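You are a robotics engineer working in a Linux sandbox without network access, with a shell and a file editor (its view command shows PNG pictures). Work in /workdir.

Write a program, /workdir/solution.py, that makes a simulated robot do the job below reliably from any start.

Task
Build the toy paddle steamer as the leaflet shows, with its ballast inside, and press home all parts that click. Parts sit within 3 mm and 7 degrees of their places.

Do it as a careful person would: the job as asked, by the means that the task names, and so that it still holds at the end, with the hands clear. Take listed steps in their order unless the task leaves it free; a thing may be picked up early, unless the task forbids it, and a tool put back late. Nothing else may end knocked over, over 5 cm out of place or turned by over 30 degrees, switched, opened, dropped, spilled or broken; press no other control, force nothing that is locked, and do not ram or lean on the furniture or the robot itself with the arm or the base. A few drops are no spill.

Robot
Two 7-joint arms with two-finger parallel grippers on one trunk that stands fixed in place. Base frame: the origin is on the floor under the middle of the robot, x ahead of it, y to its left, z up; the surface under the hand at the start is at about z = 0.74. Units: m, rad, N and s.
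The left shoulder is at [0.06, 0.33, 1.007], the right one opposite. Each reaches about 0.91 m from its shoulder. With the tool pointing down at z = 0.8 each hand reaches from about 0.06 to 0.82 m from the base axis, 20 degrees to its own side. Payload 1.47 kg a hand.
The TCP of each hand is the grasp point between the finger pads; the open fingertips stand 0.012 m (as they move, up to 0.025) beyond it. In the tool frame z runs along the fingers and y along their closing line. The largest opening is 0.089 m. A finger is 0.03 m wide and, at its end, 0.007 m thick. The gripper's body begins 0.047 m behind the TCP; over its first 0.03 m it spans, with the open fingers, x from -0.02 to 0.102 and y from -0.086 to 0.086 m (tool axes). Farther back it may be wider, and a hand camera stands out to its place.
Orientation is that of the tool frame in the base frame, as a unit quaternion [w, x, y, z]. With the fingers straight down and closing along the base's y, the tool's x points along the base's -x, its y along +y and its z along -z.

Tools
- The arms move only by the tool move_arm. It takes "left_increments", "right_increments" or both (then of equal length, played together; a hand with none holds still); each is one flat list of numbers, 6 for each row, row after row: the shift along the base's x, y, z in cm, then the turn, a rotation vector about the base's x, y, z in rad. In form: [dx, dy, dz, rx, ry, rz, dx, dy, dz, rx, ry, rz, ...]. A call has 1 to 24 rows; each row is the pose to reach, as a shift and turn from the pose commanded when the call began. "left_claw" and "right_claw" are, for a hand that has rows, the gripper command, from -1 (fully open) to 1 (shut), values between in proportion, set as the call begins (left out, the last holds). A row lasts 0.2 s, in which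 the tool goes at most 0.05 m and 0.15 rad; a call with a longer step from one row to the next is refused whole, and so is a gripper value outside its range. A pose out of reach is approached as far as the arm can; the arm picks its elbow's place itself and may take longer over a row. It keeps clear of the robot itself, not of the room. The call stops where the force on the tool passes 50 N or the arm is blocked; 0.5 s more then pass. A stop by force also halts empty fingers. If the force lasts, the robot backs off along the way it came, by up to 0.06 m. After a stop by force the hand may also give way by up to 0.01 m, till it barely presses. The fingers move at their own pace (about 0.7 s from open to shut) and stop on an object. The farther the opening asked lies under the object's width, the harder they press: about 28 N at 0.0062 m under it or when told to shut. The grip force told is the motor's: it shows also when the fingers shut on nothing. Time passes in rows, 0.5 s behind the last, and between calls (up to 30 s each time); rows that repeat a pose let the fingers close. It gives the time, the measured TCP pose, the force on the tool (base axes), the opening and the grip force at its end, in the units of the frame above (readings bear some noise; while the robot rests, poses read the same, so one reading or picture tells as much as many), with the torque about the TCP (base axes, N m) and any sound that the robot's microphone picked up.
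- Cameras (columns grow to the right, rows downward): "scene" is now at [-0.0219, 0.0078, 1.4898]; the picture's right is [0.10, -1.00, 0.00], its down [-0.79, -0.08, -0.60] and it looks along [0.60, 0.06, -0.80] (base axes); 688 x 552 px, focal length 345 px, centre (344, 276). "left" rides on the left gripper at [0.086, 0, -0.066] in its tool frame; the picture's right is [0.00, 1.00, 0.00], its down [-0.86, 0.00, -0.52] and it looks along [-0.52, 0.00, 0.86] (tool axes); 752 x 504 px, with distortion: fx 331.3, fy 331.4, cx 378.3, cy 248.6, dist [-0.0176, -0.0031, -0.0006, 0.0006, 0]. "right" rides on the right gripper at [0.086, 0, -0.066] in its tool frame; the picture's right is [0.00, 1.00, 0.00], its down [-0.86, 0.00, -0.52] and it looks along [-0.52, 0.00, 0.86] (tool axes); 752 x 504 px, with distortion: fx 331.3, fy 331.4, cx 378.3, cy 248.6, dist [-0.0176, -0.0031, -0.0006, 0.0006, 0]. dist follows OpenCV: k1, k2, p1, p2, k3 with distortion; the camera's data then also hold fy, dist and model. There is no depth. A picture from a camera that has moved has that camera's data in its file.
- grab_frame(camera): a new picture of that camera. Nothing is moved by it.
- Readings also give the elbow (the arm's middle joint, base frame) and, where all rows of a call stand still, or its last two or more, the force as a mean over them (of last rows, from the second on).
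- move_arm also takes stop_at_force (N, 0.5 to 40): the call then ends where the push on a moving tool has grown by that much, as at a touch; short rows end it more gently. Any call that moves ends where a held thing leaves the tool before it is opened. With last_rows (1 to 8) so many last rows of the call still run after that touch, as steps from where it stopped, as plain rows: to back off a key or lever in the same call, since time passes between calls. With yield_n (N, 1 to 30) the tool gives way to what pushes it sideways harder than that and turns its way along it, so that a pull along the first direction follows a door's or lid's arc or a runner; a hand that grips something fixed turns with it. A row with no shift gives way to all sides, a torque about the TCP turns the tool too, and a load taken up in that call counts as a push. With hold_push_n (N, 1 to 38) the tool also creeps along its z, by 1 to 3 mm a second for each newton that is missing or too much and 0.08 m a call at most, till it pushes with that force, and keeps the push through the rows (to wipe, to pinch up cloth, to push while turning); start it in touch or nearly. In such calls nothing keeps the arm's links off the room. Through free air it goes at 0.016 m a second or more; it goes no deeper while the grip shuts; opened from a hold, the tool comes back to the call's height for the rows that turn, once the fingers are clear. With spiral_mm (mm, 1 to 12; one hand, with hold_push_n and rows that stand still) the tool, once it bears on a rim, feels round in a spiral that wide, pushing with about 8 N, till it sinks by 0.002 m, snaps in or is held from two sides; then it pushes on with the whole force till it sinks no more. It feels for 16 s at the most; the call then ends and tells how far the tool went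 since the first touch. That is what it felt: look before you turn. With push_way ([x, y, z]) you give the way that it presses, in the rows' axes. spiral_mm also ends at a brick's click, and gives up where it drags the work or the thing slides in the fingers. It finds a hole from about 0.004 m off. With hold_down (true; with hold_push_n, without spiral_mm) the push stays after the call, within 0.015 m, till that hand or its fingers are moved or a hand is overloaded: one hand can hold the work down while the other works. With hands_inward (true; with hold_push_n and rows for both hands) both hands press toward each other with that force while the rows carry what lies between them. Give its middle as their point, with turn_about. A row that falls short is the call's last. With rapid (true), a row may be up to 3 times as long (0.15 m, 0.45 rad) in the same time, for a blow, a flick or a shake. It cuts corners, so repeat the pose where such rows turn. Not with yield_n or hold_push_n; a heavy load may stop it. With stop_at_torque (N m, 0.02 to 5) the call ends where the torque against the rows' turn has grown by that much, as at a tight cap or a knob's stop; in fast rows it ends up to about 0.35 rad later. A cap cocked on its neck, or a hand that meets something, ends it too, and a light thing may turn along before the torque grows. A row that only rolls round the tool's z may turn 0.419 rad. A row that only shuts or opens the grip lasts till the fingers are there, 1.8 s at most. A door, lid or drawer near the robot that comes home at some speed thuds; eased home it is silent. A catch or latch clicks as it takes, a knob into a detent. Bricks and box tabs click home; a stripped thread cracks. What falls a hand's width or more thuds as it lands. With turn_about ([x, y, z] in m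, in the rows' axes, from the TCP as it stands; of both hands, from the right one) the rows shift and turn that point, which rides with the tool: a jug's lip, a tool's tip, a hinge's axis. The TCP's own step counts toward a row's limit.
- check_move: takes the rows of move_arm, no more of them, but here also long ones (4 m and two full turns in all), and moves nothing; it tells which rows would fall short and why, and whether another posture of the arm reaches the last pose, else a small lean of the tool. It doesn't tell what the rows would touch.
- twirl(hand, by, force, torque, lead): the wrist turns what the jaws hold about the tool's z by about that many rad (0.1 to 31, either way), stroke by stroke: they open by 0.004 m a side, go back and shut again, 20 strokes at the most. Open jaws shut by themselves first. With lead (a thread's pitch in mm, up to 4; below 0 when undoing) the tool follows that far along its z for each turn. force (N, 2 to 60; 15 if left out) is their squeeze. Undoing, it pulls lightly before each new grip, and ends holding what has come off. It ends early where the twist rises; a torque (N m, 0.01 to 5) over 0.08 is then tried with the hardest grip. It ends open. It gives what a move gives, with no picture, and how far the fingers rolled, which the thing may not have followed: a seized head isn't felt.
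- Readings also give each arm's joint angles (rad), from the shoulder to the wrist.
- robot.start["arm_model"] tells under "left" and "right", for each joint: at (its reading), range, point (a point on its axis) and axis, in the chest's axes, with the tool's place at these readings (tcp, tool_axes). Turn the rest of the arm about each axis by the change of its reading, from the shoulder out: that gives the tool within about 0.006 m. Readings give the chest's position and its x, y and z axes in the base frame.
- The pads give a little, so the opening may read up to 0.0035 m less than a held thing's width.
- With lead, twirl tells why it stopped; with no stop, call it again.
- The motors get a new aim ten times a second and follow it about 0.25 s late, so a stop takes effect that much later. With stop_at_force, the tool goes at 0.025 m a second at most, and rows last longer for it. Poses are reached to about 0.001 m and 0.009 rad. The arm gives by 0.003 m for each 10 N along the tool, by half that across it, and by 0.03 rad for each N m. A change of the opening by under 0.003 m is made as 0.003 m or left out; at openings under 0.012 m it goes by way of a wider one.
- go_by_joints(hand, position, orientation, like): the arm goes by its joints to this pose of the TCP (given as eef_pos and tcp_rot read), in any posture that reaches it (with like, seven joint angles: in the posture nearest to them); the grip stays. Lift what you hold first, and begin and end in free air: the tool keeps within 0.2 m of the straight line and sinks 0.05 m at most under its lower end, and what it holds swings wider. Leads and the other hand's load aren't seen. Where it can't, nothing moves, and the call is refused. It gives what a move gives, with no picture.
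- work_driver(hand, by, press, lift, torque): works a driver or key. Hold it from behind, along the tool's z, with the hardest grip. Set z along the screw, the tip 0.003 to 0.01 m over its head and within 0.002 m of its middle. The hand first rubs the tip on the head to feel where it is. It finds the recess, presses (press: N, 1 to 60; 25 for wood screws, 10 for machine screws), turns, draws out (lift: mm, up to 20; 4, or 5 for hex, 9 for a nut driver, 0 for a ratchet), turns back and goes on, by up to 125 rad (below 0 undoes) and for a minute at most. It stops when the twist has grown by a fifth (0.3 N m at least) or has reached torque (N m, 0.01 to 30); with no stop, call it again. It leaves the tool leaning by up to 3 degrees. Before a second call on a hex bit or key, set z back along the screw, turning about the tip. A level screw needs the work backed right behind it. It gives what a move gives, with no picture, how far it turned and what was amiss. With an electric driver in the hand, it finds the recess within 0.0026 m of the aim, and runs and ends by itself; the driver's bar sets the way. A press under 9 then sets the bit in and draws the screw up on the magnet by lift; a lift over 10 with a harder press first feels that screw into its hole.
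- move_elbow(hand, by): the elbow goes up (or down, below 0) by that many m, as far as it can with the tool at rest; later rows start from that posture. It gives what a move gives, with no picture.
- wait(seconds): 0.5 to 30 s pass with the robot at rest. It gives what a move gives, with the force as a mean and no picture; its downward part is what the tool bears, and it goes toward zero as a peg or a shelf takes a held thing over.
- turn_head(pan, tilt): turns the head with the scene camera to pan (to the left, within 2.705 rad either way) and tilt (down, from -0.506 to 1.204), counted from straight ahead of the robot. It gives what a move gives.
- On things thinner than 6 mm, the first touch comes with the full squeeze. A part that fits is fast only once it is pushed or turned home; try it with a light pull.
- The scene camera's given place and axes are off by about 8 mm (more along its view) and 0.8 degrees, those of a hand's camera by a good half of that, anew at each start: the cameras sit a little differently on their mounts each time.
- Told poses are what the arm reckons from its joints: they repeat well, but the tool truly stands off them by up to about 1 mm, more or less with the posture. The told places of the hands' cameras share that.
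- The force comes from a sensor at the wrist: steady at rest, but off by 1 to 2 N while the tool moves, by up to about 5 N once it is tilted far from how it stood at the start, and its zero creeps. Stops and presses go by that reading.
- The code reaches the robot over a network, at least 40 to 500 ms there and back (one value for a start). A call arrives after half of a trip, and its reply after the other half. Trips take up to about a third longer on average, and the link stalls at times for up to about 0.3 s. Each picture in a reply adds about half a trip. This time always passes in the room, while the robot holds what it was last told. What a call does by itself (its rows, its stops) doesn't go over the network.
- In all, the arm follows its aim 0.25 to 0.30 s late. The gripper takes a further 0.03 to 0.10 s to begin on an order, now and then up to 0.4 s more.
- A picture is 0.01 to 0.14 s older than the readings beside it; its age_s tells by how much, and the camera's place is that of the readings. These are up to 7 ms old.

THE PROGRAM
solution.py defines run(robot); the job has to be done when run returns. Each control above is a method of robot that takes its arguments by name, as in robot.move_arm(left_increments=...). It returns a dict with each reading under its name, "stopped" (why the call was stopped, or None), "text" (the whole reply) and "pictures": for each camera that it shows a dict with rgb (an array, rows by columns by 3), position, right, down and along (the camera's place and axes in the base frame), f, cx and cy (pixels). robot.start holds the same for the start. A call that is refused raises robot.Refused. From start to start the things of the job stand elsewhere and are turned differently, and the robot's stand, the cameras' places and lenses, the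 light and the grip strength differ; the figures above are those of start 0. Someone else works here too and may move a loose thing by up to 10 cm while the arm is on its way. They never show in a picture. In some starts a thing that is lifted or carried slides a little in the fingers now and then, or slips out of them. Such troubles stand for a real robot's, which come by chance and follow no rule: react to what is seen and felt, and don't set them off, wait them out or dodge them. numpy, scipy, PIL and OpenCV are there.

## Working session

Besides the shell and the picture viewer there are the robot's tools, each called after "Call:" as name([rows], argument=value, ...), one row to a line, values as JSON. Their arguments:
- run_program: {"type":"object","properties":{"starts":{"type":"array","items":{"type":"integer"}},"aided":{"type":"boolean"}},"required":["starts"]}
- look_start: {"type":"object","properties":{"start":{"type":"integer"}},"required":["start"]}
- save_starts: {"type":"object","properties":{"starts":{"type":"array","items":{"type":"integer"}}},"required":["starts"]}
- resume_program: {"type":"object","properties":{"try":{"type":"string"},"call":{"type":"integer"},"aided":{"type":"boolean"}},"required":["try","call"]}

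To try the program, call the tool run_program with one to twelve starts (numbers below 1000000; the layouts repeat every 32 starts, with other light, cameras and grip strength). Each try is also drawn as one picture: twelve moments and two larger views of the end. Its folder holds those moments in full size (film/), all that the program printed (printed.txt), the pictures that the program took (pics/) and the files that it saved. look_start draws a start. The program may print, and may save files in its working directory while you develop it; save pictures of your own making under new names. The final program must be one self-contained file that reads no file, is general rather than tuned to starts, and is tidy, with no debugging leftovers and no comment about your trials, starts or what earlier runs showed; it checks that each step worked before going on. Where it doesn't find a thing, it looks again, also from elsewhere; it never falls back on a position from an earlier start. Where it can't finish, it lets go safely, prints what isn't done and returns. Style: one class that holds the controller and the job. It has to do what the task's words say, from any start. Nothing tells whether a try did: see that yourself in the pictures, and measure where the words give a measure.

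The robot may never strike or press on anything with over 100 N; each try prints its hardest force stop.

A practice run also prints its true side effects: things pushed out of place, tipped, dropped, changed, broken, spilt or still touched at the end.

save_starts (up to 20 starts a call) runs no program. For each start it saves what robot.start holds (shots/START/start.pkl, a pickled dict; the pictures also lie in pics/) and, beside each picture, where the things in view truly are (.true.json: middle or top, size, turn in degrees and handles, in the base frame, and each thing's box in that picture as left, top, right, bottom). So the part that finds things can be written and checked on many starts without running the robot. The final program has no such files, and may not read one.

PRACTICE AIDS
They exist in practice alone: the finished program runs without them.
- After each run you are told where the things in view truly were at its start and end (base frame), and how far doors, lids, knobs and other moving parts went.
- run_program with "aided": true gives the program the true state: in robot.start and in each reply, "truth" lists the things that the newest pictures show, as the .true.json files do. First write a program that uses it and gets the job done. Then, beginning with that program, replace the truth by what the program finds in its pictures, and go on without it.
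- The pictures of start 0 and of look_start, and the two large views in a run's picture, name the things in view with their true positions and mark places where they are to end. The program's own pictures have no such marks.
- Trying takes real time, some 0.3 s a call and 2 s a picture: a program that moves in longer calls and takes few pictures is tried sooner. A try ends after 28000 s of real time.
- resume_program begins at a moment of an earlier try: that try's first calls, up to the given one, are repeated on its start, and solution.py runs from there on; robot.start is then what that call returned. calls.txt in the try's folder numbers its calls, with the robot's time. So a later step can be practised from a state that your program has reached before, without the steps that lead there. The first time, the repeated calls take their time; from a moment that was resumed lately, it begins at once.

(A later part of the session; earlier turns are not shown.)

Call:
run_program(starts=[1,2,3,5,7,8,9,12,14,15], aided=true)

```text
start 1: the program ran to its end; ended at 50 s after 27 calls; force stops 0; side effects: none; picture: runs/006_start1/film.png
truly, at the start (base frame, m): toy hull middle [0.528, 0.067, 0.76], turned -97.0 degrees; ballast block middle [0.666, -0.008, 0.748], turned 82.0 degrees; paddle wheel middle [0.388, 0.227, 0.762], turned -96.0 degrees; funnel band middle [0.517, -0.323, 0.747], turned 19.0 degrees; funnel band middle [0.618, -0.081, 0.747], turned -174.0 degrees; toy mast middle [0.661, -0.324, 0.781], turned -58.0 degrees; life ring middle [0.439, -0.131, 0.744], turned -85.0 degrees; main deck middle [0.701, 0.355, 0.753], turned 18.0 degrees; long cabin middle [0.49, 0.35, 0.755], turned -138.0 degrees; sun deck middle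 [0.462, 0.47, 0.752], turned -23.0 degrees; wheelhouse middle [0.62, 0.238, 0.753], turned 89.0 degrees; wheelhouse roof middle [0.63, -0.139, 0.747], turned 108.0 degrees; toy funnel middle [0.405, 0.065, 0.75], turned -3.0 degrees; toy barrel middle [0.55, -0.14, 0.749], turned 102.0 degrees; toy funnel middle [0.443, -0.339, 0.75], turned -143.0 degrees; toy barrel middle [0.445, -0.061, 0.749], turned 95.0 degrees
truly, at the end (base frame, m): toy hull middle [0.528, 0.067, 0.76], turned -97.0 degrees; ballast block middle [0.666, -0.008, 0.748], turned 82.0 degrees; paddle wheel middle [0.388, 0.227, 0.762], turned -96.0 degrees; funnel band middle [0.517, -0.323, 0.747], turned 19.0 degrees; funnel band middle [0.618, -0.081, 0.747], turned -174.0 degrees; toy mast middle [0.661, -0.324, 0.781], turned -58.0 degrees; life ring middle [0.439, -0.131, 0.744], turned -85.0 degrees; main deck middle [0.701, 0.355, 0.753], turned 18.0 degrees; long cabin middle [0.49, 0.35, 0.755], turned -138.0 degrees; sun deck middle [0.462, 0.47, 0.752], turned -23.0 degrees; wheelhouse middle [0.62, 0.238, 0.753], turned 89.0 degrees; wheelhouse roof middle [0.63, -0.139, 0.747], turned 108.0 degrees; toy funnel middle [0.405, 0.065, 0.75], turned -3.0 degrees; toy barrel middle [0.55, -0.14, 0.749], turned 102.0 degrees; toy funnel middle [0.443, -0.339, 0.75], turned -143.0 degrees; toy barrel middle [0.445, -0.061, 0.749], turned 95.0 degrees
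stopped stopped in row 9 (right hand): the arm was blocked; the commanded pose is now the measured one
short right [ 0.25 -0.52  1.03] 0.0724 0.14 [0.965, -1.36, -0.799, 2.375, -0.84, 1.89, -1.546]

start 2: the program ran to its end; ended at 50 s after 27 calls; force stops 0; side effects: none; picture: runs/006_start2/film.png
truly, at the start (base frame, m): toy hull middle [0.595, 0.121, 0.76], turned -70.0 degrees; ballast block middle [0.472, 0.232, 0.748], turned -96.0 degrees; paddle wheel middle [0.526, 0.359, 0.762], turned -65.0 degrees; funnel band middle [0.413, 0.134, 0.747], turned -124.0 degrees; funnel band middle [0.545, -0.048, 0.747], turned 173.0 degrees; toy mast middle [0.551, -0.288, 0.781], turned -125.0 degrees; life ring middle [0.672, -0.155, 0.744], turned 88.0 degrees; main deck middle [0.752, 0.21, 0.753], turned -92.0 degrees; long cabin middle [0.583, 0.529, 0.755], turned 120.0 degrees; sun deck middle [0.454, 0.472, 0.752], turned 79.0 degrees; wheelhouse middle [0.401, -0.169, 0.753], turned 43.0 degrees; wheelhouse roof middle [0.733, -0.138, 0.747], turned -30.0 degrees; toy funnel middle [0.532, -0.126, 0.75], turned -169.0 degrees; toy barrel middle [0.63, -0.103, 0.749], turned 35.0 degrees; toy funnel middle [0.784, 0.055, 0.75], turned 131.0 degrees; toy barrel middle [0.465, -0.194, 0.749], turned 72.0 degrees
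truly, at the end (base frame, m): toy hull middle [0.595, 0.121, 0.76], turned -70.0 degrees; ballast block middle [0.472, 0.232, 0.748], turned -96.0 degrees; paddle wheel middle [0.526, 0.359, 0.762], turned -65.0 degrees; funnel band middle [0.413, 0.134, 0.747], turned -124.0 degrees; funnel band middle [0.545, -0.048, 0.747], turned 173.0 degrees; toy mast middle [0.551, -0.288, 0.781], turned -125.0 degrees; life ring middle [0.672, -0.155, 0.744], turned 88.0 degrees; main deck middle [0.752, 0.21, 0.753], turned -92.0 degrees; long cabin middle [0.583, 0.529, 0.755], turned 120.0 degrees; sun deck middle [0.454, 0.472, 0.752], turned 79.0 degrees; wheelhouse middle [0.401, -0.169, 0.753], turned 43.0 degrees; wheelhouse roof middle [0.733, -0.138, 0.747], turned -30.0 degrees; toy funnel middle [0.532, -0.126, 0.75], turned -169.0 degrees; toy barrel middle [0.63, -0.103, 0.749], turned 35.0 degrees; toy funnel middle [0.784, 0.055, 0.75], turned 131.0 degrees; toy barrel middle [0.465, -0.194, 0.749], turned 72.0 degrees

start 3: the program ran to its end; ended at 50 s after 27 calls; force stops 0; side effects: none; picture: runs/006_start3/film.png
truly, at the start (base frame, m): toy hull middle [0.615, 0.044, 0.76], turned 154.0 degrees; ballast block middle [0.465, -0.209, 0.748], turned -142.0 degrees; paddle wheel middle [0.41, 0.186, 0.762], turned -64.0 degrees; funnel band middle [0.673, -0.288, 0.747], turned 128.0 degrees; funnel band middle [0.424, -0.485, 0.747], turned -47.0 degrees; toy mast middle [0.701, -0.348, 0.781], turned -102.0 degrees; life ring middle [0.693, -0.097, 0.744], turned 175.0 degrees; main deck middle [0.71, 0.324, 0.753], turned 2.0 degrees; long cabin middle [0.541, 0.325, 0.755], turned 106.0 degrees; sun deck middle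 [0.412, 0.417, 0.752], turned 34.0 degrees; wheelhouse middle [0.464, -0.293, 0.753], turned 103.0 degrees; wheelhouse roof middle [0.465, -0.105, 0.747], turned 26.0 degrees; toy funnel middle [0.577, -0.323, 0.75], turned 68.0 degrees; toy barrel middle [0.422, 0.094, 0.749], turned 66.0 degrees; toy funnel middle [0.398, -0.391, 0.75], turned -70.0 degrees; toy barrel middle [0.534, -0.394, 0.749], turned -144.0 degrees
truly, at the end (base frame, m): toy hull middle [0.615, 0.044, 0.76], turned 154.0 degrees; ballast block middle [0.465, -0.209, 0.748], turned -142.0 degrees; paddle wheel middle [0.41, 0.186, 0.762], turned -64.0 degrees; funnel band middle [0.673, -0.288, 0.747], turned 128.0 degrees; funnel band middle [0.424, -0.485, 0.747], turned -47.0 degrees; toy mast middle [0.701, -0.348, 0.781], turned -102.0 degrees; life ring middle [0.693, -0.097, 0.744], turned 175.0 degrees; main deck middle [0.71, 0.324, 0.753], turned 2.0 degrees; long cabin middle [0.541, 0.325, 0.755], turned 106.0 degrees; sun deck middle [0.412, 0.417, 0.752], turned 34.0 degrees; wheelhouse middle [0.464, -0.293, 0.753], turned 103.0 degrees; wheelhouse roof middle [0.465, -0.105, 0.747], turned 26.0 degrees; toy funnel middle [0.577, -0.323, 0.75], turned 68.0 degrees; toy barrel middle [0.422, 0.094, 0.749], turned 66.0 degrees; toy funnel middle [0.398, -0.391, 0.75], turned -70.0 degrees; toy barrel middle [0.534, -0.394, 0.749], turned -144.0 degrees

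start 5: the program ran to its end; ended at 53 s after 27 calls; force stops 0; side effects: none; picture: runs/006_start5/film.png
truly, at the start (base frame, m): toy hull middle [0.647, 0.015, 0.76], turned -34.0 degrees; ballast block middle [0.474, -0.076, 0.748], turned -119.0 degrees; paddle wheel middle [0.447, 0.083, 0.762], turned -74.0 degrees; funnel band middle [0.621, -0.336, 0.747], turned -46.0 degrees; funnel band middle [0.652, -0.447, 0.747], turned -136.0 degrees; toy mast middle [0.742, -0.264, 0.781], turned -101.0 degrees; life ring middle [0.775, -0.196, 0.744], turned -7.0 degrees; main deck middle [0.76, 0.424, 0.753], turned 164.0 degrees; long cabin middle [0.667, 0.239, 0.755], turned 151.0 degrees; sun deck middle [0.45, 0.356, 0.752], turned 39.0 degrees; wheelhouse middle [0.532, -0.257, 0.753], turned 125.0 degrees; wheelhouse roof middle [0.515, -0.189, 0.747], turned -169.0 degrees; toy funnel middle [0.589, -0.202, 0.75], turned -13.0 degrees; toy barrel middle [0.726, -0.201, 0.749], turned -133.0 degrees; toy funnel middle [0.671, -0.137, 0.75], turned -66.0 degrees; toy barrel middle [0.672, -0.292, 0.749], turned -109.0 degrees
truly, at the end (base frame, m): toy hull middle [0.647, 0.015, 0.76], turned -34.0 degrees; ballast block middle [0.474, -0.076, 0.748], turned -119.0 degrees; paddle wheel middle [0.447, 0.083, 0.762], turned -74.0 degrees; funnel band middle [0.621, -0.336, 0.747], turned -46.0 degrees; funnel band middle [0.652, -0.447, 0.747], turned -136.0 degrees; toy mast middle [0.742, -0.264, 0.781], turned -101.0 degrees; life ring middle [0.775, -0.196, 0.744], turned -7.0 degrees; main deck middle [0.76, 0.424, 0.753], turned 164.0 degrees; long cabin middle [0.667, 0.239, 0.755], turned 151.0 degrees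; sun deck middle [0.45, 0.356, 0.752], turned 39.0 degrees; wheelhouse middle [0.532, -0.257, 0.753], turned 125.0 degrees; wheelhouse roof middle [0.515, -0.189, 0.747], turned -169.0 degrees; toy funnel middle [0.589, -0.202, 0.75], turned -13.0 degrees; toy barrel middle [0.726, -0.201, 0.749], turned -133.0 degrees; toy funnel middle [0.671, -0.137, 0.75], turned -66.0 degrees; toy barrel middle [0.672, -0.292, 0.749], turned -109.0 degrees

start 7: the program ran to its end; ended at 60 s after 27 calls; force stops 0; side effects: none; picture: runs/006_start7/film.png
truly, at the start (base frame, m): toy hull middle [0.708, 0.151, 0.76], turned -4.0 degrees; ballast block middle [0.637, 0.034, 0.748], turned -167.0 degrees; paddle wheel middle [0.557, 0.324, 0.762], turned -99.0 degrees; funnel band middle [0.628, -0.308, 0.747], turned -130.0 degrees; funnel band middle [0.534, -0.273, 0.747], turned 120.0 degrees; toy mast middle [0.778, -0.304, 0.781], turned -102.0 degrees; life ring middle [0.677, -0.235, 0.744], turned 88.0 degrees; main deck middle [0.736, 0.28, 0.753], turned -14.0 degrees; long cabin middle [0.616, 0.46, 0.755], turned -111.0 degrees; sun deck middle [0.5, 0.149, 0.752], turned -36.0 degrees; wheelhouse middle [0.457, 0.289, 0.753], turned -31.0 degrees; wheelhouse roof middle [0.575, -0.173, 0.747], turned 173.0 degrees; toy funnel middle [0.567, -0.066, 0.75], turned -141.0 degrees; toy barrel middle [0.73, -0.044, 0.749], turned 161.0 degrees; toy funnel middle [0.677, -0.172, 0.75], turned 65.0 degrees; toy barrel middle [0.786, 0.029, 0.749], turned -133.0 degrees
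truly, at the end (base frame, m): toy hull middle [0.708, 0.151, 0.76], turned -4.0 degrees; ballast block middle [0.637, 0.034, 0.748], turned -167.0 degrees; paddle wheel middle [0.557, 0.324, 0.762], turned -99.0 degrees; funnel band middle [0.628, -0.308, 0.747], turned -130.0 degrees; funnel band middle [0.534, -0.273, 0.747], turned 120.0 degrees; toy mast middle [0.778, -0.304, 0.781], turned -102.0 degrees; life ring middle [0.677, -0.235, 0.744], turned 88.0 degrees; main deck middle [0.736, 0.28, 0.753], turned -14.0 degrees; long cabin middle [0.616, 0.46, 0.755], turned -111.0 degrees; sun deck middle [0.5, 0.149, 0.752], turned -36.0 degrees; wheelhouse middle [0.457, 0.289, 0.753], turned -31.0 degrees; wheelhouse roof middle [0.575, -0.173, 0.747], turned 173.0 degrees; toy funnel middle [0.567, -0.066, 0.75], turned -141.0 degrees; toy funnel middle [0.677, -0.172, 0.75], turned 65.0 degrees; mast lamp middle [0.446, -0.102, 0.749], turned -175.0 degrees
stopped stopped in row 7 (right hand): the arm was blocked; the commanded pose is now the measured one
short right [ 0.25 -0.52  1.03] 0.1495 0.286 [1.115, -1.176, -0.916, 2.332, -0.846, 1.707, -1.314]

start 8: the program ran to its end; ended at 56 s after 27 calls; force stops 0; side effects: none; picture: runs/006_start8/film.png
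truly, at the start (base frame, m): toy hull middle [0.634, -0.065, 0.76], turned -177.0 degrees; ballast block middle [0.625, 0.119, 0.748], turned 170.0 degrees; paddle wheel middle [0.447, 0.221, 0.762], turned -68.0 degrees; funnel band middle [0.71, -0.344, 0.747], turned 20.0 degrees; funnel band middle [0.462, -0.273, 0.747], turned -96.0 degrees; toy mast middle [0.791, -0.273, 0.781], turned -73.0 degrees; life ring middle [0.575, -0.169, 0.744], turned -95.0 degrees; main deck middle [0.803, 0.375, 0.753], turned -174.0 degrees; long cabin middle [0.63, 0.326, 0.755], turned -87.0 degrees; sun deck middle [0.542, 0.503, 0.752], turned -77.0 degrees; wheelhouse middle [0.518, -0.27, 0.753], turned 6.0 degrees; wheelhouse roof middle [0.727, 0.069, 0.747], turned 87.0 degrees; toy funnel middle [0.749, 0.147, 0.75], turned -62.0 degrees; toy barrel middle [0.454, -0.012, 0.749], turned -14.0 degrees; toy funnel middle [0.547, -0.413, 0.75], turned -167.0 degrees; toy barrel middle [0.41, -0.093, 0.749], turned 109.0 degrees
truly, at the end (base frame, m): toy hull middle [0.634, -0.065, 0.76], turned -177.0 degrees; ballast block middle [0.625, 0.119, 0.748], turned 170.0 degrees; paddle wheel middle [0.447, 0.221, 0.762], turned -68.0 degrees; funnel band middle [0.71, -0.344, 0.747], turned 20.0 degrees; funnel band middle [0.462, -0.273, 0.747], turned -96.0 degrees; toy mast middle [0.791, -0.273, 0.781], turned -73.0 degrees; life ring middle [0.575, -0.169, 0.744], turned -95.0 degrees; main deck middle [0.803, 0.375, 0.753], turned -174.0 degrees; long cabin middle [0.63, 0.326, 0.755], turned -87.0 degrees; sun deck middle [0.542, 0.503, 0.752], turned -77.0 degrees; wheelhouse middle [0.518, -0.27, 0.753], turned 6.0 degrees; wheelhouse roof middle [0.727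, 0.069, 0.747], turned 87.0 degrees; toy funnel middle [0.749, 0.147, 0.75], turned -62.0 degrees; toy barrel middle [0.454, -0.012, 0.749], turned -14.0 degrees; toy funnel middle [0.547, -0.413, 0.75], turned -167.0 degrees; toy barrel middle [0.41, -0.093, 0.749], turned 109.0 degrees

start 9: the program ran to its end; ended at 53 s after 27 calls; force stops 0; side effects: none; picture: runs/006_start9/film.png
truly, at the start (base frame, m): toy hull middle [0.6, -0.059, 0.76], turned -93.0 degrees; ballast block middle [0.544, 0.345, 0.748], turned 31.0 degrees; paddle wheel middle [0.442, 0.102, 0.762], turned -67.0 degrees; funnel band middle [0.727, -0.158, 0.747], turned -169.0 degrees; funnel band middle [0.468, 0.01, 0.747], turned 178.0 degrees; toy mast middle [0.58, -0.37, 0.781], turned -94.0 degrees; life ring middle [0.73, -0.295, 0.744], turned 15.0 degrees; main deck middle [0.669, 0.183, 0.753], turned -17.0 degrees; long cabin middle [0.542, 0.465, 0.755], turned -120.0 degrees; sun deck middle [0.763, 0.375, 0.752], turned 28.0 degrees; wheelhouse middle [0.436, -0.143, 0.753], turned -71.0 degrees; wheelhouse roof middle [0.494, -0.248, 0.747], turned 38.0 degrees; toy funnel middle [0.637, -0.27, 0.75], turned 168.0 degrees; toy barrel middle [0.539, -0.48, 0.749], turned -4.0 degrees; toy funnel middle [0.829, -0.337, 0.75], turned 96.0 degrees; toy barrel middle [0.719, -0.08, 0.749], turned 13.0 degrees
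truly, at the end (base frame, m): toy hull middle [0.6, -0.059, 0.76], turned -93.0 degrees; ballast block middle [0.544, 0.345, 0.748], turned 31.0 degrees; paddle wheel middle [0.442, 0.102, 0.762], turned -67.0 degrees; funnel band middle [0.727, -0.158, 0.747], turned -169.0 degrees; funnel band middle [0.468, 0.01, 0.747], turned 178.0 degrees; toy mast middle [0.58, -0.37, 0.781], turned -94.0 degrees; life ring middle [0.73, -0.295, 0.744], turned 15.0 degrees; main deck middle [0.669, 0.183, 0.753], turned -17.0 degrees; long cabin middle [0.542, 0.465, 0.755], turned -120.0 degrees; sun deck middle [0.763, 0.375, 0.752], turned 28.0 degrees; wheelhouse middle [0.436, -0.143, 0.753], turned -71.0 degrees; wheelhouse roof middle [0.494, -0.248, 0.747], turned 38.0 degrees; toy funnel middle [0.637, -0.27, 0.75], turned 168.0 degrees; toy barrel middle [0.539, -0.48, 0.749], turned -4.0 degrees; toy funnel middle [0.829, -0.337, 0.75], turned 96.0 degrees; toy barrel middle [0.719, -0.08, 0.749], turned 13.0 degrees

start 12: the program ran to its end; ended at 49 s after 27 calls; force stops 0; side effects: none; picture: runs/006_start12/film.png
truly, at the start (base frame, m): toy hull middle [0.653, 0.06, 0.76], turned -15.0 degrees; ballast block middle [0.613, 0.235, 0.748], turned -119.0 degrees; paddle wheel middle [0.508, 0.193, 0.762], turned -77.0 degrees; funnel band middle [0.544, -0.232, 0.747], turned 141.0 degrees; funnel band middle [0.468, -0.323, 0.747], turned -27.0 degrees; toy mast middle [0.76, -0.377, 0.781], turned -94.0 degrees; life ring middle [0.68, -0.278, 0.744], turned 76.0 degrees; main deck middle [0.804, 0.328, 0.753], turned -42.0 degrees; long cabin middle [0.606, 0.388, 0.755], turned -90.0 degrees; sun deck middle [0.507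, 0.386, 0.752], turned -147.0 degrees; wheelhouse middle [0.725, -0.106, 0.753], turned 42.0 degrees; wheelhouse roof middle [0.505, -0.096, 0.747], turned -77.0 degrees; toy funnel middle [0.595, -0.059, 0.75], turned 107.0 degrees; toy barrel middle [0.613, -0.32, 0.749], turned -68.0 degrees; toy funnel middle [0.513, -0.167, 0.75], turned -72.0 degrees; toy barrel middle [0.742, -0.209, 0.749], turned -101.0 degrees
truly, at the end (base frame, m): toy hull middle [0.653, 0.06, 0.76], turned -15.0 degrees; ballast block middle [0.613, 0.235, 0.748], turned -119.0 degrees; paddle wheel middle [0.508, 0.193, 0.762], turned -77.0 degrees; funnel band middle [0.544, -0.232, 0.747], turned 141.0 degrees; funnel band middle [0.468, -0.323, 0.747], turned -27.0 degrees; toy mast middle [0.76, -0.377, 0.781], turned -94.0 degrees; life ring middle [0.68, -0.278, 0.744], turned 76.0 degrees; main deck middle [0.804, 0.328, 0.753], turned -42.0 degrees; long cabin middle [0.606, 0.388, 0.755], turned -90.0 degrees; sun deck middle [0.507, 0.386, 0.752], turned -147.0 degrees; wheelhouse middle [0.725, -0.106, 0.753], turned 42.0 degrees; wheelhouse roof middle [0.505, -0.096, 0.747], turned -77.0 degrees; toy funnel middle [0.595, -0.059, 0.75], turned 107.0 degrees; toy barrel middle [0.613, -0.32, 0.749], turned -68.0 degrees; toy funnel middle [0.513, -0.167, 0.75], turned -72.0 degrees; toy barrel middle [0.742, -0.209, 0.749], turned -101.0 degrees

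start 14: the program ran to its end; ended at 49 s after 27 calls; force stops 0; side effects: none; picture: runs/006_start14/film.png
truly, at the start (base frame, m): toy hull middle [0.62, 0.136, 0.76], turned -90.0 degrees; ballast block middle [0.496, 0.225, 0.748], turned 159.0 degrees; paddle wheel middle [0.45, 0.306, 0.762], turned -104.0 degrees; funnel band middle [0.455, -0.214, 0.747], turned -170.0 degrees; funnel band middle [0.749, -0.15, 0.747], turned -166.0 degrees; toy mast middle [0.575, -0.258, 0.781], turned -67.0 degrees; life ring middle [0.444, -0.081, 0.744], turned 167.0 degrees; main deck middle [0.779, 0.456, 0.753], turned 130.0 degrees; long cabin middle [0.518, 0.571, 0.755], turned 45.0 degrees; sun deck middle [0.605, 0.34, 0.752], turned 112.0 degrees; wheelhouse middle [0.481, 0.104, 0.753], turned -50.0 degrees; wheelhouse roof middle [0.512, -0.114, 0.747], turned 1.0 degrees; toy funnel middle [0.746, 0.052, 0.75], turned -49.0 degrees; toy barrel middle [0.6, -0.053, 0.749], turned -149.0 degrees; toy funnel middle [0.739, 0.163, 0.75], turned -62.0 degrees; toy barrel middle [0.693, -0.056, 0.749], turned -171.0 degrees
truly, at the end (base frame, m): toy hull middle [0.62, 0.136, 0.76], turned -90.0 degrees; ballast block middle [0.496, 0.225, 0.748], turned 159.0 degrees; paddle wheel middle [0.45, 0.306, 0.762], turned -104.0 degrees; funnel band middle [0.455, -0.214, 0.747], turned -170.0 degrees; funnel band middle [0.749, -0.15, 0.747], turned -166.0 degrees; toy mast middle [0.575, -0.258, 0.781], turned -67.0 degrees; life ring middle [0.444, -0.081, 0.744], turned 167.0 degrees; main deck middle [0.779, 0.456, 0.753], turned 130.0 degrees; long cabin middle [0.518, 0.571, 0.755], turned 45.0 degrees; sun deck middle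 [0.605, 0.34, 0.752], turned 112.0 degrees; wheelhouse middle [0.481, 0.104, 0.753], turned -50.0 degrees; wheelhouse roof middle [0.512, -0.114, 0.747], turned 1.0 degrees; toy funnel middle [0.746, 0.052, 0.75], turned -49.0 degrees; toy barrel middle [0.6, -0.053, 0.749], turned -149.0 degrees; toy funnel middle [0.739, 0.163, 0.75], turned -62.0 degrees; toy barrel middle [0.693, -0.056, 0.749], turned -171.0 degrees
stopped stopped in row 8 (right hand): the arm was blocked; the commanded pose is now the measured one
short right [ 0.25 -0.52  1.03] 0.1391 0.364 [-2.356, 0.948, 2.396, 2.4, -0.592, 1.538, -2.15]

start 15: the program crashed; ended at 33 s after 22 calls; force stops 0; side effects: none; picture: runs/006_start15/film.png
truly, at the start (base frame, m): toy hull middle [0.538, -0.063, 0.76], turned -129.0 degrees; ballast block middle [0.427, 0.276, 0.748], turned -109.0 degrees; paddle wheel middle [0.434, 0.145, 0.762], turned -95.0 degrees; funnel band middle [0.559, -0.239, 0.747], turned -59.0 degrees; funnel band middle [0.376, -0.059, 0.747], turned 159.0 degrees; toy mast middle [0.629, -0.391, 0.781], turned -73.0 degrees; life ring middle [0.374, -0.468, 0.744], turned -172.0 degrees; main deck middle [0.715, 0.248, 0.753], turned -9.0 degrees; long cabin middle [0.367, 0.287, 0.755], turned 87.0 degrees; sun deck middle [0.538, 0.223, 0.752], turned -67.0 degrees; wheelhouse middle [0.383, 0.045, 0.753], turned 86.0 degrees; wheelhouse roof middle [0.497, -0.325, 0.747], turned -143.0 degrees; toy funnel middle [0.38, -0.233, 0.75], turned -30.0 degrees; toy barrel middle [0.69, -0.228, 0.749], turned -52.0 degrees; toy funnel middle [0.58, -0.498, 0.75], turned 137.0 degrees; toy barrel middle [0.436, -0.394, 0.749], turned 122.0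 degrees
truly, at the end (base frame, m): toy hull middle [0.538, -0.063, 0.76], turned -129.0 degrees; ballast block middle [0.427, 0.276, 0.748], turned -109.0 degrees; paddle wheel middle [0.434, 0.145, 0.762], turned -95.0 degrees; funnel band middle [0.559, -0.239, 0.747], turned -59.0 degrees; funnel band middle [0.376, -0.059, 0.747], turned 159.0 degrees; toy mast middle [0.629, -0.391, 0.781], turned -73.0 degrees; life ring middle [0.374, -0.468, 0.744], turned -172.0 degrees; main deck middle [0.715, 0.248, 0.753], turned -9.0 degrees; long cabin middle [0.367, 0.287, 0.755], turned 87.0 degrees; sun deck middle [0.538, 0.223, 0.752], turned -67.0 degrees; wheelhouse middle [0.383, 0.045, 0.753], turned 86.0 degrees; wheelhouse roof middle [0.497, -0.325, 0.747], turned -143.0 degrees; toy barrel middle [0.69, -0.228, 0.749], turned -52.0 degrees; toy funnel middle [0.58, -0.498, 0.75], turned 137.0 degrees; toy barrel middle [0.436, -0.394, 0.749], turned 122.0 degrees; mast lamp middle [0.564, -0.327, 0.749], turned -7.0 degrees
short right [ 0.62 -0.25  0.96] 0.1693 2.166 [-2.388, -1.703, 0.86, 1.834, 1.496, 2.412, 3.063]
Traceback (most recent call last):
  File "solution.py", line 51, in run
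    b.go(h,[x,sd*y,z],sd*D(yaw),D(tilt)); b.snap(h,f'{h}{i}')
    ~~~~^^^^^^^^^^^^^^^^^^^^^^^^^^^^^^^^
  File "solution.py", line 31, in go
    s.last=s.r.move_arm(**a,**kw)
           ~~~~~~~~~~~~^^^^^^^^^^
Refused: row 1 steps farther than a row can; nothing moved
```

```bash
cd /workdir && ls -la . src dev && wc -l src/*.py dev/*.py
```

```text
.:
total 60
drwxr-xr-x  8 agent agent 4096 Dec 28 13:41 .
drwxr-xr-x 22 root  root  4096 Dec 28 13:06 ..
-rw-r--r--  1 agent agent 2078 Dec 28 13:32 ba.py
drwxr-xr-x  2 agent agent 4096 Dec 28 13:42 dev
-rw-r--r--  1 agent agent 1167 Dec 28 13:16 geo.py
-rw-r--r--  1 agent agent  566 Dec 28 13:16 lst.py
-rw-r--r--  1 agent agent  690 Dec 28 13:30 mont.py
-rw-r--r--  1 agent agent 1477 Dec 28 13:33 ortho.py
drwxr-xr-x  2 agent agent 4096 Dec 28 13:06 pics
drwxr-xr-x 16 agent agent 4096 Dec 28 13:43 runs
drwxr-xr-x 18 agent agent 4096 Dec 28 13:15 shots
-rw-r--r--  1 agent agent 2896 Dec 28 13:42 solution.py
drwxr-xr-x  2 agent agent 4096 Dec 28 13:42 src
drwxr-xr-x  3 agent agent 4096 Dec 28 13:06 start0

dev:
total 64
drwxr-xr-x 2 agent agent 4096 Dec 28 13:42 .
drwxr-xr-x 8 agent agent 4096 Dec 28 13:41 ..
-rw-r--r-- 1 agent agent 2421 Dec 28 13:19 base.py
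-rw-r--r-- 1 agent agent 8228 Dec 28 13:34 core.py
-rw-r--r-- 1 agent agent  575 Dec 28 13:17 ex1.py
-rw-r--r-- 1 agent agent 1990 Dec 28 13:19 ex2.py
-rw-r--r-- 1 agent agent 1595 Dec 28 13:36 ex3.py
-rw-r--r-- 1 agent agent 6769 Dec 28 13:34 fitdims.py
-rw-r--r-- 1 agent agent 1628 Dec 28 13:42 lib.py
-rw-r--r-- 1 agent agent 4237 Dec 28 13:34 pmodels.py
-rw-r--r-- 1 agent agent 3363 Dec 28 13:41 start0_fit.pkl
-rw-r--r-- 1 agent agent  475 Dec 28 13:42 survey_ex.py

src:
total 36
drwxr-xr-x 2 agent agent 4096 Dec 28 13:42 .
drwxr-xr-x 8 agent agent 4096 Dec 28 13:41 ..
-rw-r--r-- 1 agent agent 8867 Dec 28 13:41 a_geometry.py
-rw-r--r-- 1 agent agent 3197 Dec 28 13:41 b_parts.py
-rw-r--r-- 1 agent agent 1437 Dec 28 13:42 c_hand.py
-rw-r--r-- 1 agent agent 7495 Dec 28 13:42 d_vision.py
  217 src/a_geometry.py
   63 src/b_parts.py
   32 src/c_hand.py
  139 src/d_vision.py
   44 dev/base.py
  192 dev/core.py
   18 dev/ex1.py
   31 dev/ex2.py
   26 dev/ex3.py
   93 dev/fitdims.py
   28 dev/lib.py
   68 dev/pmodels.py
    9 dev/survey_ex.py
  960 total
```

```bash
cd /workdir && cat src/a_geometry.py src/b_parts.py src/c_hand.py
```

```text
"""Builds the toy paddle steamer. Lengths are in mm and angles in rad, unless said otherwise."""

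from types import SimpleNamespace as Record

import cv2
import numpy as np
from numpy.linalg import norm
from scipy.spatial import ConvexHull
from scipy.spatial.transform import Rotation

EX, EY, EZ = np.eye(3)
PI = np.pi
rad = np.radians


# ---------------------------------------------------------------- frames

def unit(vector):
    return vector / np.maximum(norm(vector, axis=-1, keepdims=True), 1e-12)


def frame(place=(0, 0, 0), rotation=np.eye(3)):
    pose = np.eye(4)
    pose[:3, :3], pose[:3, 3] = rotation, place
    return pose


def shift(x=0.0, y=0.0, z=0.0):
    return frame((x, y, z))


def spin(axis, angle):
    return frame(rotation=cv2.Rodrigues(axis * float(angle))[0])


def inv(pose):
    return frame(-pose[:3, :3].T @ pose[:3, 3], pose[:3, :3].T)


def apply(pose, points):
    return np.asarray(points, float) @ pose[:3, :3].T + pose[:3, 3]


def nudged(pose, step):
    """The pose shifted by step[:3] and turned about its own origin by step[3:]."""
    return frame(pose[:3, 3] + step[:3], cv2.Rodrigues(np.array(step[3:], float))[0] @ pose[:3, :3])


def offset(pose, origin):
    """The step that nudges origin into pose."""
    return np.r_[pose[:3, 3] - origin[:3, 3], Rotation.from_matrix(pose[:3, :3] @ origin[:3, :3].T).as_rotvec()]


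def heading(vector):
    return np.arctan2(vector[1], vector[0])


def wrap(angle):
    return (angle + PI) % (2 * PI) - PI


# ---------------------------------------------------------------- shapes
# A shape is made of pieces. Those with three columns are the corners of a convex solid. The others
# sample a rounded edge: centre of its fillet, direction, the two faces' normals, radius, sharpness.

def rectangle(length, width, x=0.0, y=0.0):
    return np.array([(-1, -1), (1, -1), (1, 1), (-1, 1)]) * (length / 2, width / 2) + (x, y)


def circle(count):
    angles = (np.arange(count) + 0.5) * 2 * PI / count
    return np.c_[np.cos(angles), np.sin(angles), np.zeros(count)]


def outward(polygon):
    along = unit(np.roll(polygon, -1, 0) - polygon)
    return np.c_[along[:, 1], -along[:, 0]]


def inset(polygon, by):
    after = outward(polygon)
    before = np.roll(after, 1, 0)
    return polygon - by * (before + after) / (1 + (before * after).sum(1))[:, None]


def samples(corners, along, first, second, radius, sharp=True):
    corners, along, first, second = np.broadcast_arrays(corners, along, first, second)
    core = corners - radius * (first + second) / (1 + (first * second).sum(1))[:, None]
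    return [np.c_[core, along, first, second, np.tile([radius, sharp and radius < 1.3], (len(core), 1))]]


def edge(start, end, first, second, radius=0.0, sharp=True, spacing=2.5):
    start, end = np.array(start, float), np.array(end, float)
    count = max(1, round(norm(end - start) / spacing))
    share = (np.arange(count)[:, None] + 0.5) / count
    return samples(start + share * (end - start), unit(end - start), first, second, radius, sharp)


def rim(polygon, z, up, side=1, radius=0.0):
    return sum((edge([*a, z], [*b, z], side * np.r_[normal, 0], up * EZ, radius)
                for a, b, normal in zip(polygon, np.roll(polygon, -1, 0), outward(polygon))), [])


def posts(polygon, low, high, radius=0.0):
    after = np.c_[outward(polygon), np.zeros(len(polygon))]
    return sum((edge([*point, low], [*point, high], a, b, radius, a @ b < 0.7)
                for point, a, b in zip(polygon, np.roll(after, 1, 0), after)), [])


def solid(polygon, low, high):
    return [np.array([(*point, z) for z in (low, high) for point in polygon], float)]


def block(polygon, low, high, radius=0.0, ends=(1, -1)):
    rims = sum((rim(polygon, high if up > 0 else low, up, 1, radius) for up in ends), [])
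    return solid(inset(polygon, 0.25 * radius), low, high) + posts(polygon, low, high, radius) + rims


def walls(polygon, thick, low, high, radius=0.0, ends=(1, -1)):
    inner = inset(polygon, thick)
    pieces = posts(polygon, low, high, radius)
    for i in range(len(polygon)):
        pieces += solid([polygon[i - 1], polygon[i], inner[i], inner[i - 1]], low, high)
    for up in ends:
        z = high if up > 0 else low
        pieces += rim(polygon, z, up, 1, radius) + rim(inner, z, up, -1, radius)
    return pieces


def lathe(profile, hollow=False):
    """A body round the z axis, from its convex section: corners (radius, z, fillet), anticlockwise.
    A fillet of None marks a corner that runs into something else."""
    section = np.array([corner[:2] for corner in profile], float)
    normals, pieces, outline = outward(section), [], []
    for i, (size, z, fillet) in enumerate(profile):
        (r0, z0), (r1, z1) = normals[i - 1], normals[i]
        cut = 0.6 * (fillet or 0)
        outline += [(size + cut * z0, z - cut * r0), (size - cut * z1, z + cut * r1)]
        if fillet is not None:
            out = circle(max(12, round(4 * size)))
            pieces += samples(out * size + z * EZ, np.cross(EZ, out), r0 * out + z0 * EZ, r1 * out + z1 * EZ,
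                              fillet, r0 * r1 + z0 * z1 < 0.5)
        if r1 > 0.99:
            _, top, above = profile[i + 1]
            for a, b in ((EX, EY), (EY, -EX), (-EX, -EY), (-EY, EX)):
                corner = (a + b) * size
                pieces += edge(corner + (z + (fillet or 0)) * EZ, corner + (top - (above or 0)) * EZ,
                               a, b, size, False, 1.5)
    spokes = [np.array([out * size + z * EZ for size, z in outline]) for out in circle(12)]
    if hollow:
        return pieces + [np.r_[spokes[i - 1], spokes[i]] for i in range(12)]
    return pieces + [np.vstack(spokes)]


def rod(size, low, high, foot=None, top=None):
    return lathe([(0, low, None), (size, low, foot), (size, high, top), (0, high, None)])


def bore(size, z, up, fillet=0.8):
    out = circle(max(12, round(4 * size)))
    return samples(out * size + z * EZ, np.cross(EZ, out), -out, up * EZ, fillet)


def moved(pose, pieces):
    result = [piece.copy() for piece in pieces]
    for piece in result:
        piece[:, :3] = apply(pose, piece[:, :3])
        for column in range(3, min(piece.shape[1], 12), 3):
            piece[:, column:column + 3] = piece[:, column:column + 3] @ pose[:3, :3].T
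    return result


def shape(pieces):
    solids = [piece for piece in pieces if piece.shape[1] == 3]
    rows = np.vstack([np.zeros((0, 14))] + [piece for piece in pieces if piece.shape[1] > 3])
    planes = [np.unique(ConvexHull(corners).equations.round(4), axis=0) for corners in solids]
    corners = np.vstack(solids)
    middle = (corners.min(0) + corners.max(0)) / 2
    return Record(core=rows[:, :3], along=rows[:, 3:6], first=rows[:, 6:9], second=rows[:, 9:12],
                  radius=rows[:, 12], sharp=rows[:, 13] > 0, solids=solids, corners=corners, middle=middle,
                  extent=norm(corners - middle, axis=1).max(), planes=np.vstack(planes),
                  starts=np.cumsum([0] + [len(group) for group in planes[:-1]]))


def hidden(body, eye, points):
    """Which points the body hides from the eye, all in the body's frame."""
    way = points - eye
    near = norm(np.cross(unit(way), body.middle - eye), axis=1) < body.extent
    result = np.zeros(len(points), bool)
    if near.any():
        rate = way[near] @ body.planes[:, :3].T
        share = -(body.planes @ np.r_[eye, 1]) / np.where(rate == 0, 1e-12, rate)
        enter = np.maximum.reduceat(np.where(rate < 0, share, 0), body.starts, 1)
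        leave = np.minimum.reduceat(np.where(rate >= 0, share, 1), body.starts, 1)
        result[near] = (np.maximum(enter, 0) < np.minimum(leave, 1)).any(1)
    return result


def contour(body, eye):
    """The body's edges as the eye sees them: points, normals across the line of sight, which of
    them are outlines, and points just clear of the surface."""
    sight = eye - body.core
    first = (sight * body.first).sum(1) > body.radius
    second = (sight * body.second).sum(1) > body.radius
    seen = (first != second) | (first & body.sharp)
    sight, along, radius, outline = sight[seen], body.along[seen], body.radius[seen, None], (first != second)[seen]
    sight = sight - along * (sight * along).sum(1)[:, None]
    lean = np.minimum(radius / norm(sight, axis=1)[:, None], 1)
    corner = unit(body.first[seen] + body.second[seen])
    across = np.cross(along, unit(sight))
    across *= np.where((across * corner).sum(1) < 0, -1, 1)[:, None]
    across = np.where(outline[:, None], lean * unit(sight) + np.sqrt(1 - lean ** 2) * across, across)
    normal = np.where(outline[:, None], across, corner)
    points = body.core[seen] + radius * normal
    clear = points + (0.35 + np.minimum(0.45 * radius, 0.9)) * normal
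    seen = ~hidden(body, eye, clear)
    return points[seen], across[seen], outline[seen], clear[seen]


# ---------------------------------------------------------------- the kit
# Each part's frame has its origin under its middle, z up and x toward the bow, as it sits in the boat.

def boat_outline():
    port = [(-106, 40), (29, 40), (64, 33), (90, 19), (105.8, 3)]
    return np.array([(x, -y) for x, y in port] + port[::-1])


def hull_pieces():
    arm = np.array([(-153.8, 16.5), (-106, 16.5), (-106, 34), (-124, 40), (-133.3, 40), (-136.3, 36.2),
                    (-136.3, 26.7), (-143.7, 26.7), (-143.7, 36.2), (-146.7, 40), (-153.8, 40)])
    bearer = rim(arm, 3, 1) + rim(arm, -3, -1) + solid(np.r_[arm[:2], [(-106, 26.7), (-153.8, 26.7)]], -3, 3)
    bearer += solid(np.r_[[(-106, 26.7)], arm[2:7]], -3, 3) + solid(np.r_[arm[7:], [(-153.8, 26.7)]], -3, 3)
    bearer += edge((-153.8, 40, -3), (-153.8, 40, 3), -EX, EY) + edge((-153.8, 16.5, -3), (-153.8, 16.5, 3), -EX, -EY)
    return (walls(boat_outline(), 3.1, 0, 35, ends=(1,)) + rim(boat_outline(), 0, -1) + solid(boat_outline(), 0, 3)
            + walls(rectangle(57.1, 27.1, -16), 3, 3, 10, ends=(1,))
            + moved(shift(y=34) @ spin(EX, PI / 2), bearer) + moved(shift(y=-34) @ spin(EX, PI / 2), bearer))


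def deck_pieces():
    peg = rod(3.9, 10, 19.2, top=0.9)
    return (block(boat_outline(), 7, 10, 0.5) + solid(inset(boat_outline(), 3.6), 0, 7)
            + block(rectangle(89, 40, -46.2), 10, 22, 0.9, ends=(1,))
            + moved(shift(36, 18), peg) + moved(shift(36, -18), peg)
            + moved(shift(75.8), rod(8.5, 10, 26, top=0.6) + bore(3.5, 26, 1)))


def sun_deck_pieces():
    peg = rod(4.8, 12, 24.2, top=0.9)
    return (block(rectangle(104, 54), 8, 12, 1.2) + block(rectangle(89, 40), 0, 8, 0.9, ends=(-1,))
            + block(rectangle(23, 29, 31), 12, 20, 1.2, ends=(1,)) + moved(shift(-37), peg) + moved(shift(-8), peg))


def wheel_pieces():
    paddle = block(rectangle(19, 3, 15.5), -27, 27, 0.5)
    return moved(spin(EX, PI / 2), sum((moved(spin(EZ, k * PI / 3), paddle) for k in range(6)), [])
                 + rod(3, -41, 41, 0.6, 0.6) + rod(7.4, -29.2, 29.2, 0.6, 0.6))


def ring_pieces():
    return lathe([(11, 0, 0), (14.2, 0, 0), (16.6, 2.4, 0), (16.6, 5.6, 0), (14.2, 8, 0), (11, 8, 0),
                  (9, 5.6, 0), (9, 2.4, 0)], hollow=True)


SHAPES = {name: shape(pieces) for name, pieces in {
    "hull": hull_pieces(),
    "wheel": wheel_pieces(),
    "ballast": block(rectangle(50, 20), 0, 16, 1.2),
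    "deck": deck_pieces(),
    "cabin": walls(rectangle(96.2, 47.2), 3.2, 0, 30, 0.45),
    "sun deck": sun_deck_pieces(),
    "funnel": rod(10.55, 0, 26.1, 0.8, 0.8) + rod(8.1, 26.1, 46, top=1.9) + bore(4.8, 0, -1) + bore(5.3, 46, 1),
    "band": lathe([(8.5, 0, 0.7), (11.8, 0, 1), (11.8, 14, 1), (8.5, 14, 0.7)], hollow=True),
    "wheelhouse": walls(rectangle(30, 36), 3, 0, 26, 0.4),
    "roof": block(rectangle(36, 42), 7, 15, 3) + block(rectangle(23, 29), 0, 7, 0.9, ends=(-1,)),
    "ring": ring_pieces(),
    "barrel": rod(9, 0, 22, 1.8, 1.8) + bore(4, 0, -1),
    "mast": rod(3.2, 0, 15.5, foot=0.8) + rod(6.2, 15.5, 63.5, 0.6, 0.6) + rod(3.1, 63.5, 74, top=0.8),
    "lamp": rod(8, 0, 18.5, 1.5, 7),
    "holder": rod(22, 0, 17.5, 0.6, 0.6),
}.items()}


# ---------------------------------------------------------------- the gripper, in its tool frame

FULL_OPENING = 89.0
CAMERA_PLACE = np.array([86.0, 0, -66])


def tip_depth(opening):
    """How far the fingertips stand beyond the TCP; the fingers swing on links."""
    return np.sqrt(55 ** 2 - (opening / 2 - 9) ** 2) - 29.9


def box(x, y, z):
    return [np.array([(a, b, c) for a in x for b in y for c in z], float)]


def finger_pieces(opening):
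    y, z = opening / 2, tip_depth(opening)
    knuckle = [(y + 2, z - 40), (y + 16, z - 40), (y + 33, z - 59), (y + 2, z - 75)]
    link = [(y + 25, z - 58), (y + 51 - 0.22 * y, z - 60 - 0.3 * y), (y + 51 - 0.22 * y, z - 85), (y + 2, z - 85)]
    finger = box((-15.5, 15.5), (y, y + 7), (z - 41, z)) + box((-9, 9), (y + 7, y + 13), (z - 41, z - 10))
    finger += [np.array([(x, *point) for x in (-half, half) for point in section])
               for half, section in ((15, knuckle), (7, link))]
    return finger + moved(spin(EZ, PI), finger)


def body_pieces():
    palm = np.r_[box((-27, 27), (-52, 52), (-47,))[0], box((-39, 39), (-52, 52), (-160,))[0]]
    stalk = np.r_[box((30,), (-6, 6), (-130, -114))[0], box((82,), (-6, 6), (-98, -84))[0]]
    camera = np.array([(x, y, z) for y in (-16, 16) for x, z in ((70, -74), (95, -59), (110, -85), (88, -102))])
    return [palm, stalk, camera] + box((-59, -30), (-19, 19), (-122, -80)) + box((-42, 42), (-58, 58), (-300, -160))
```

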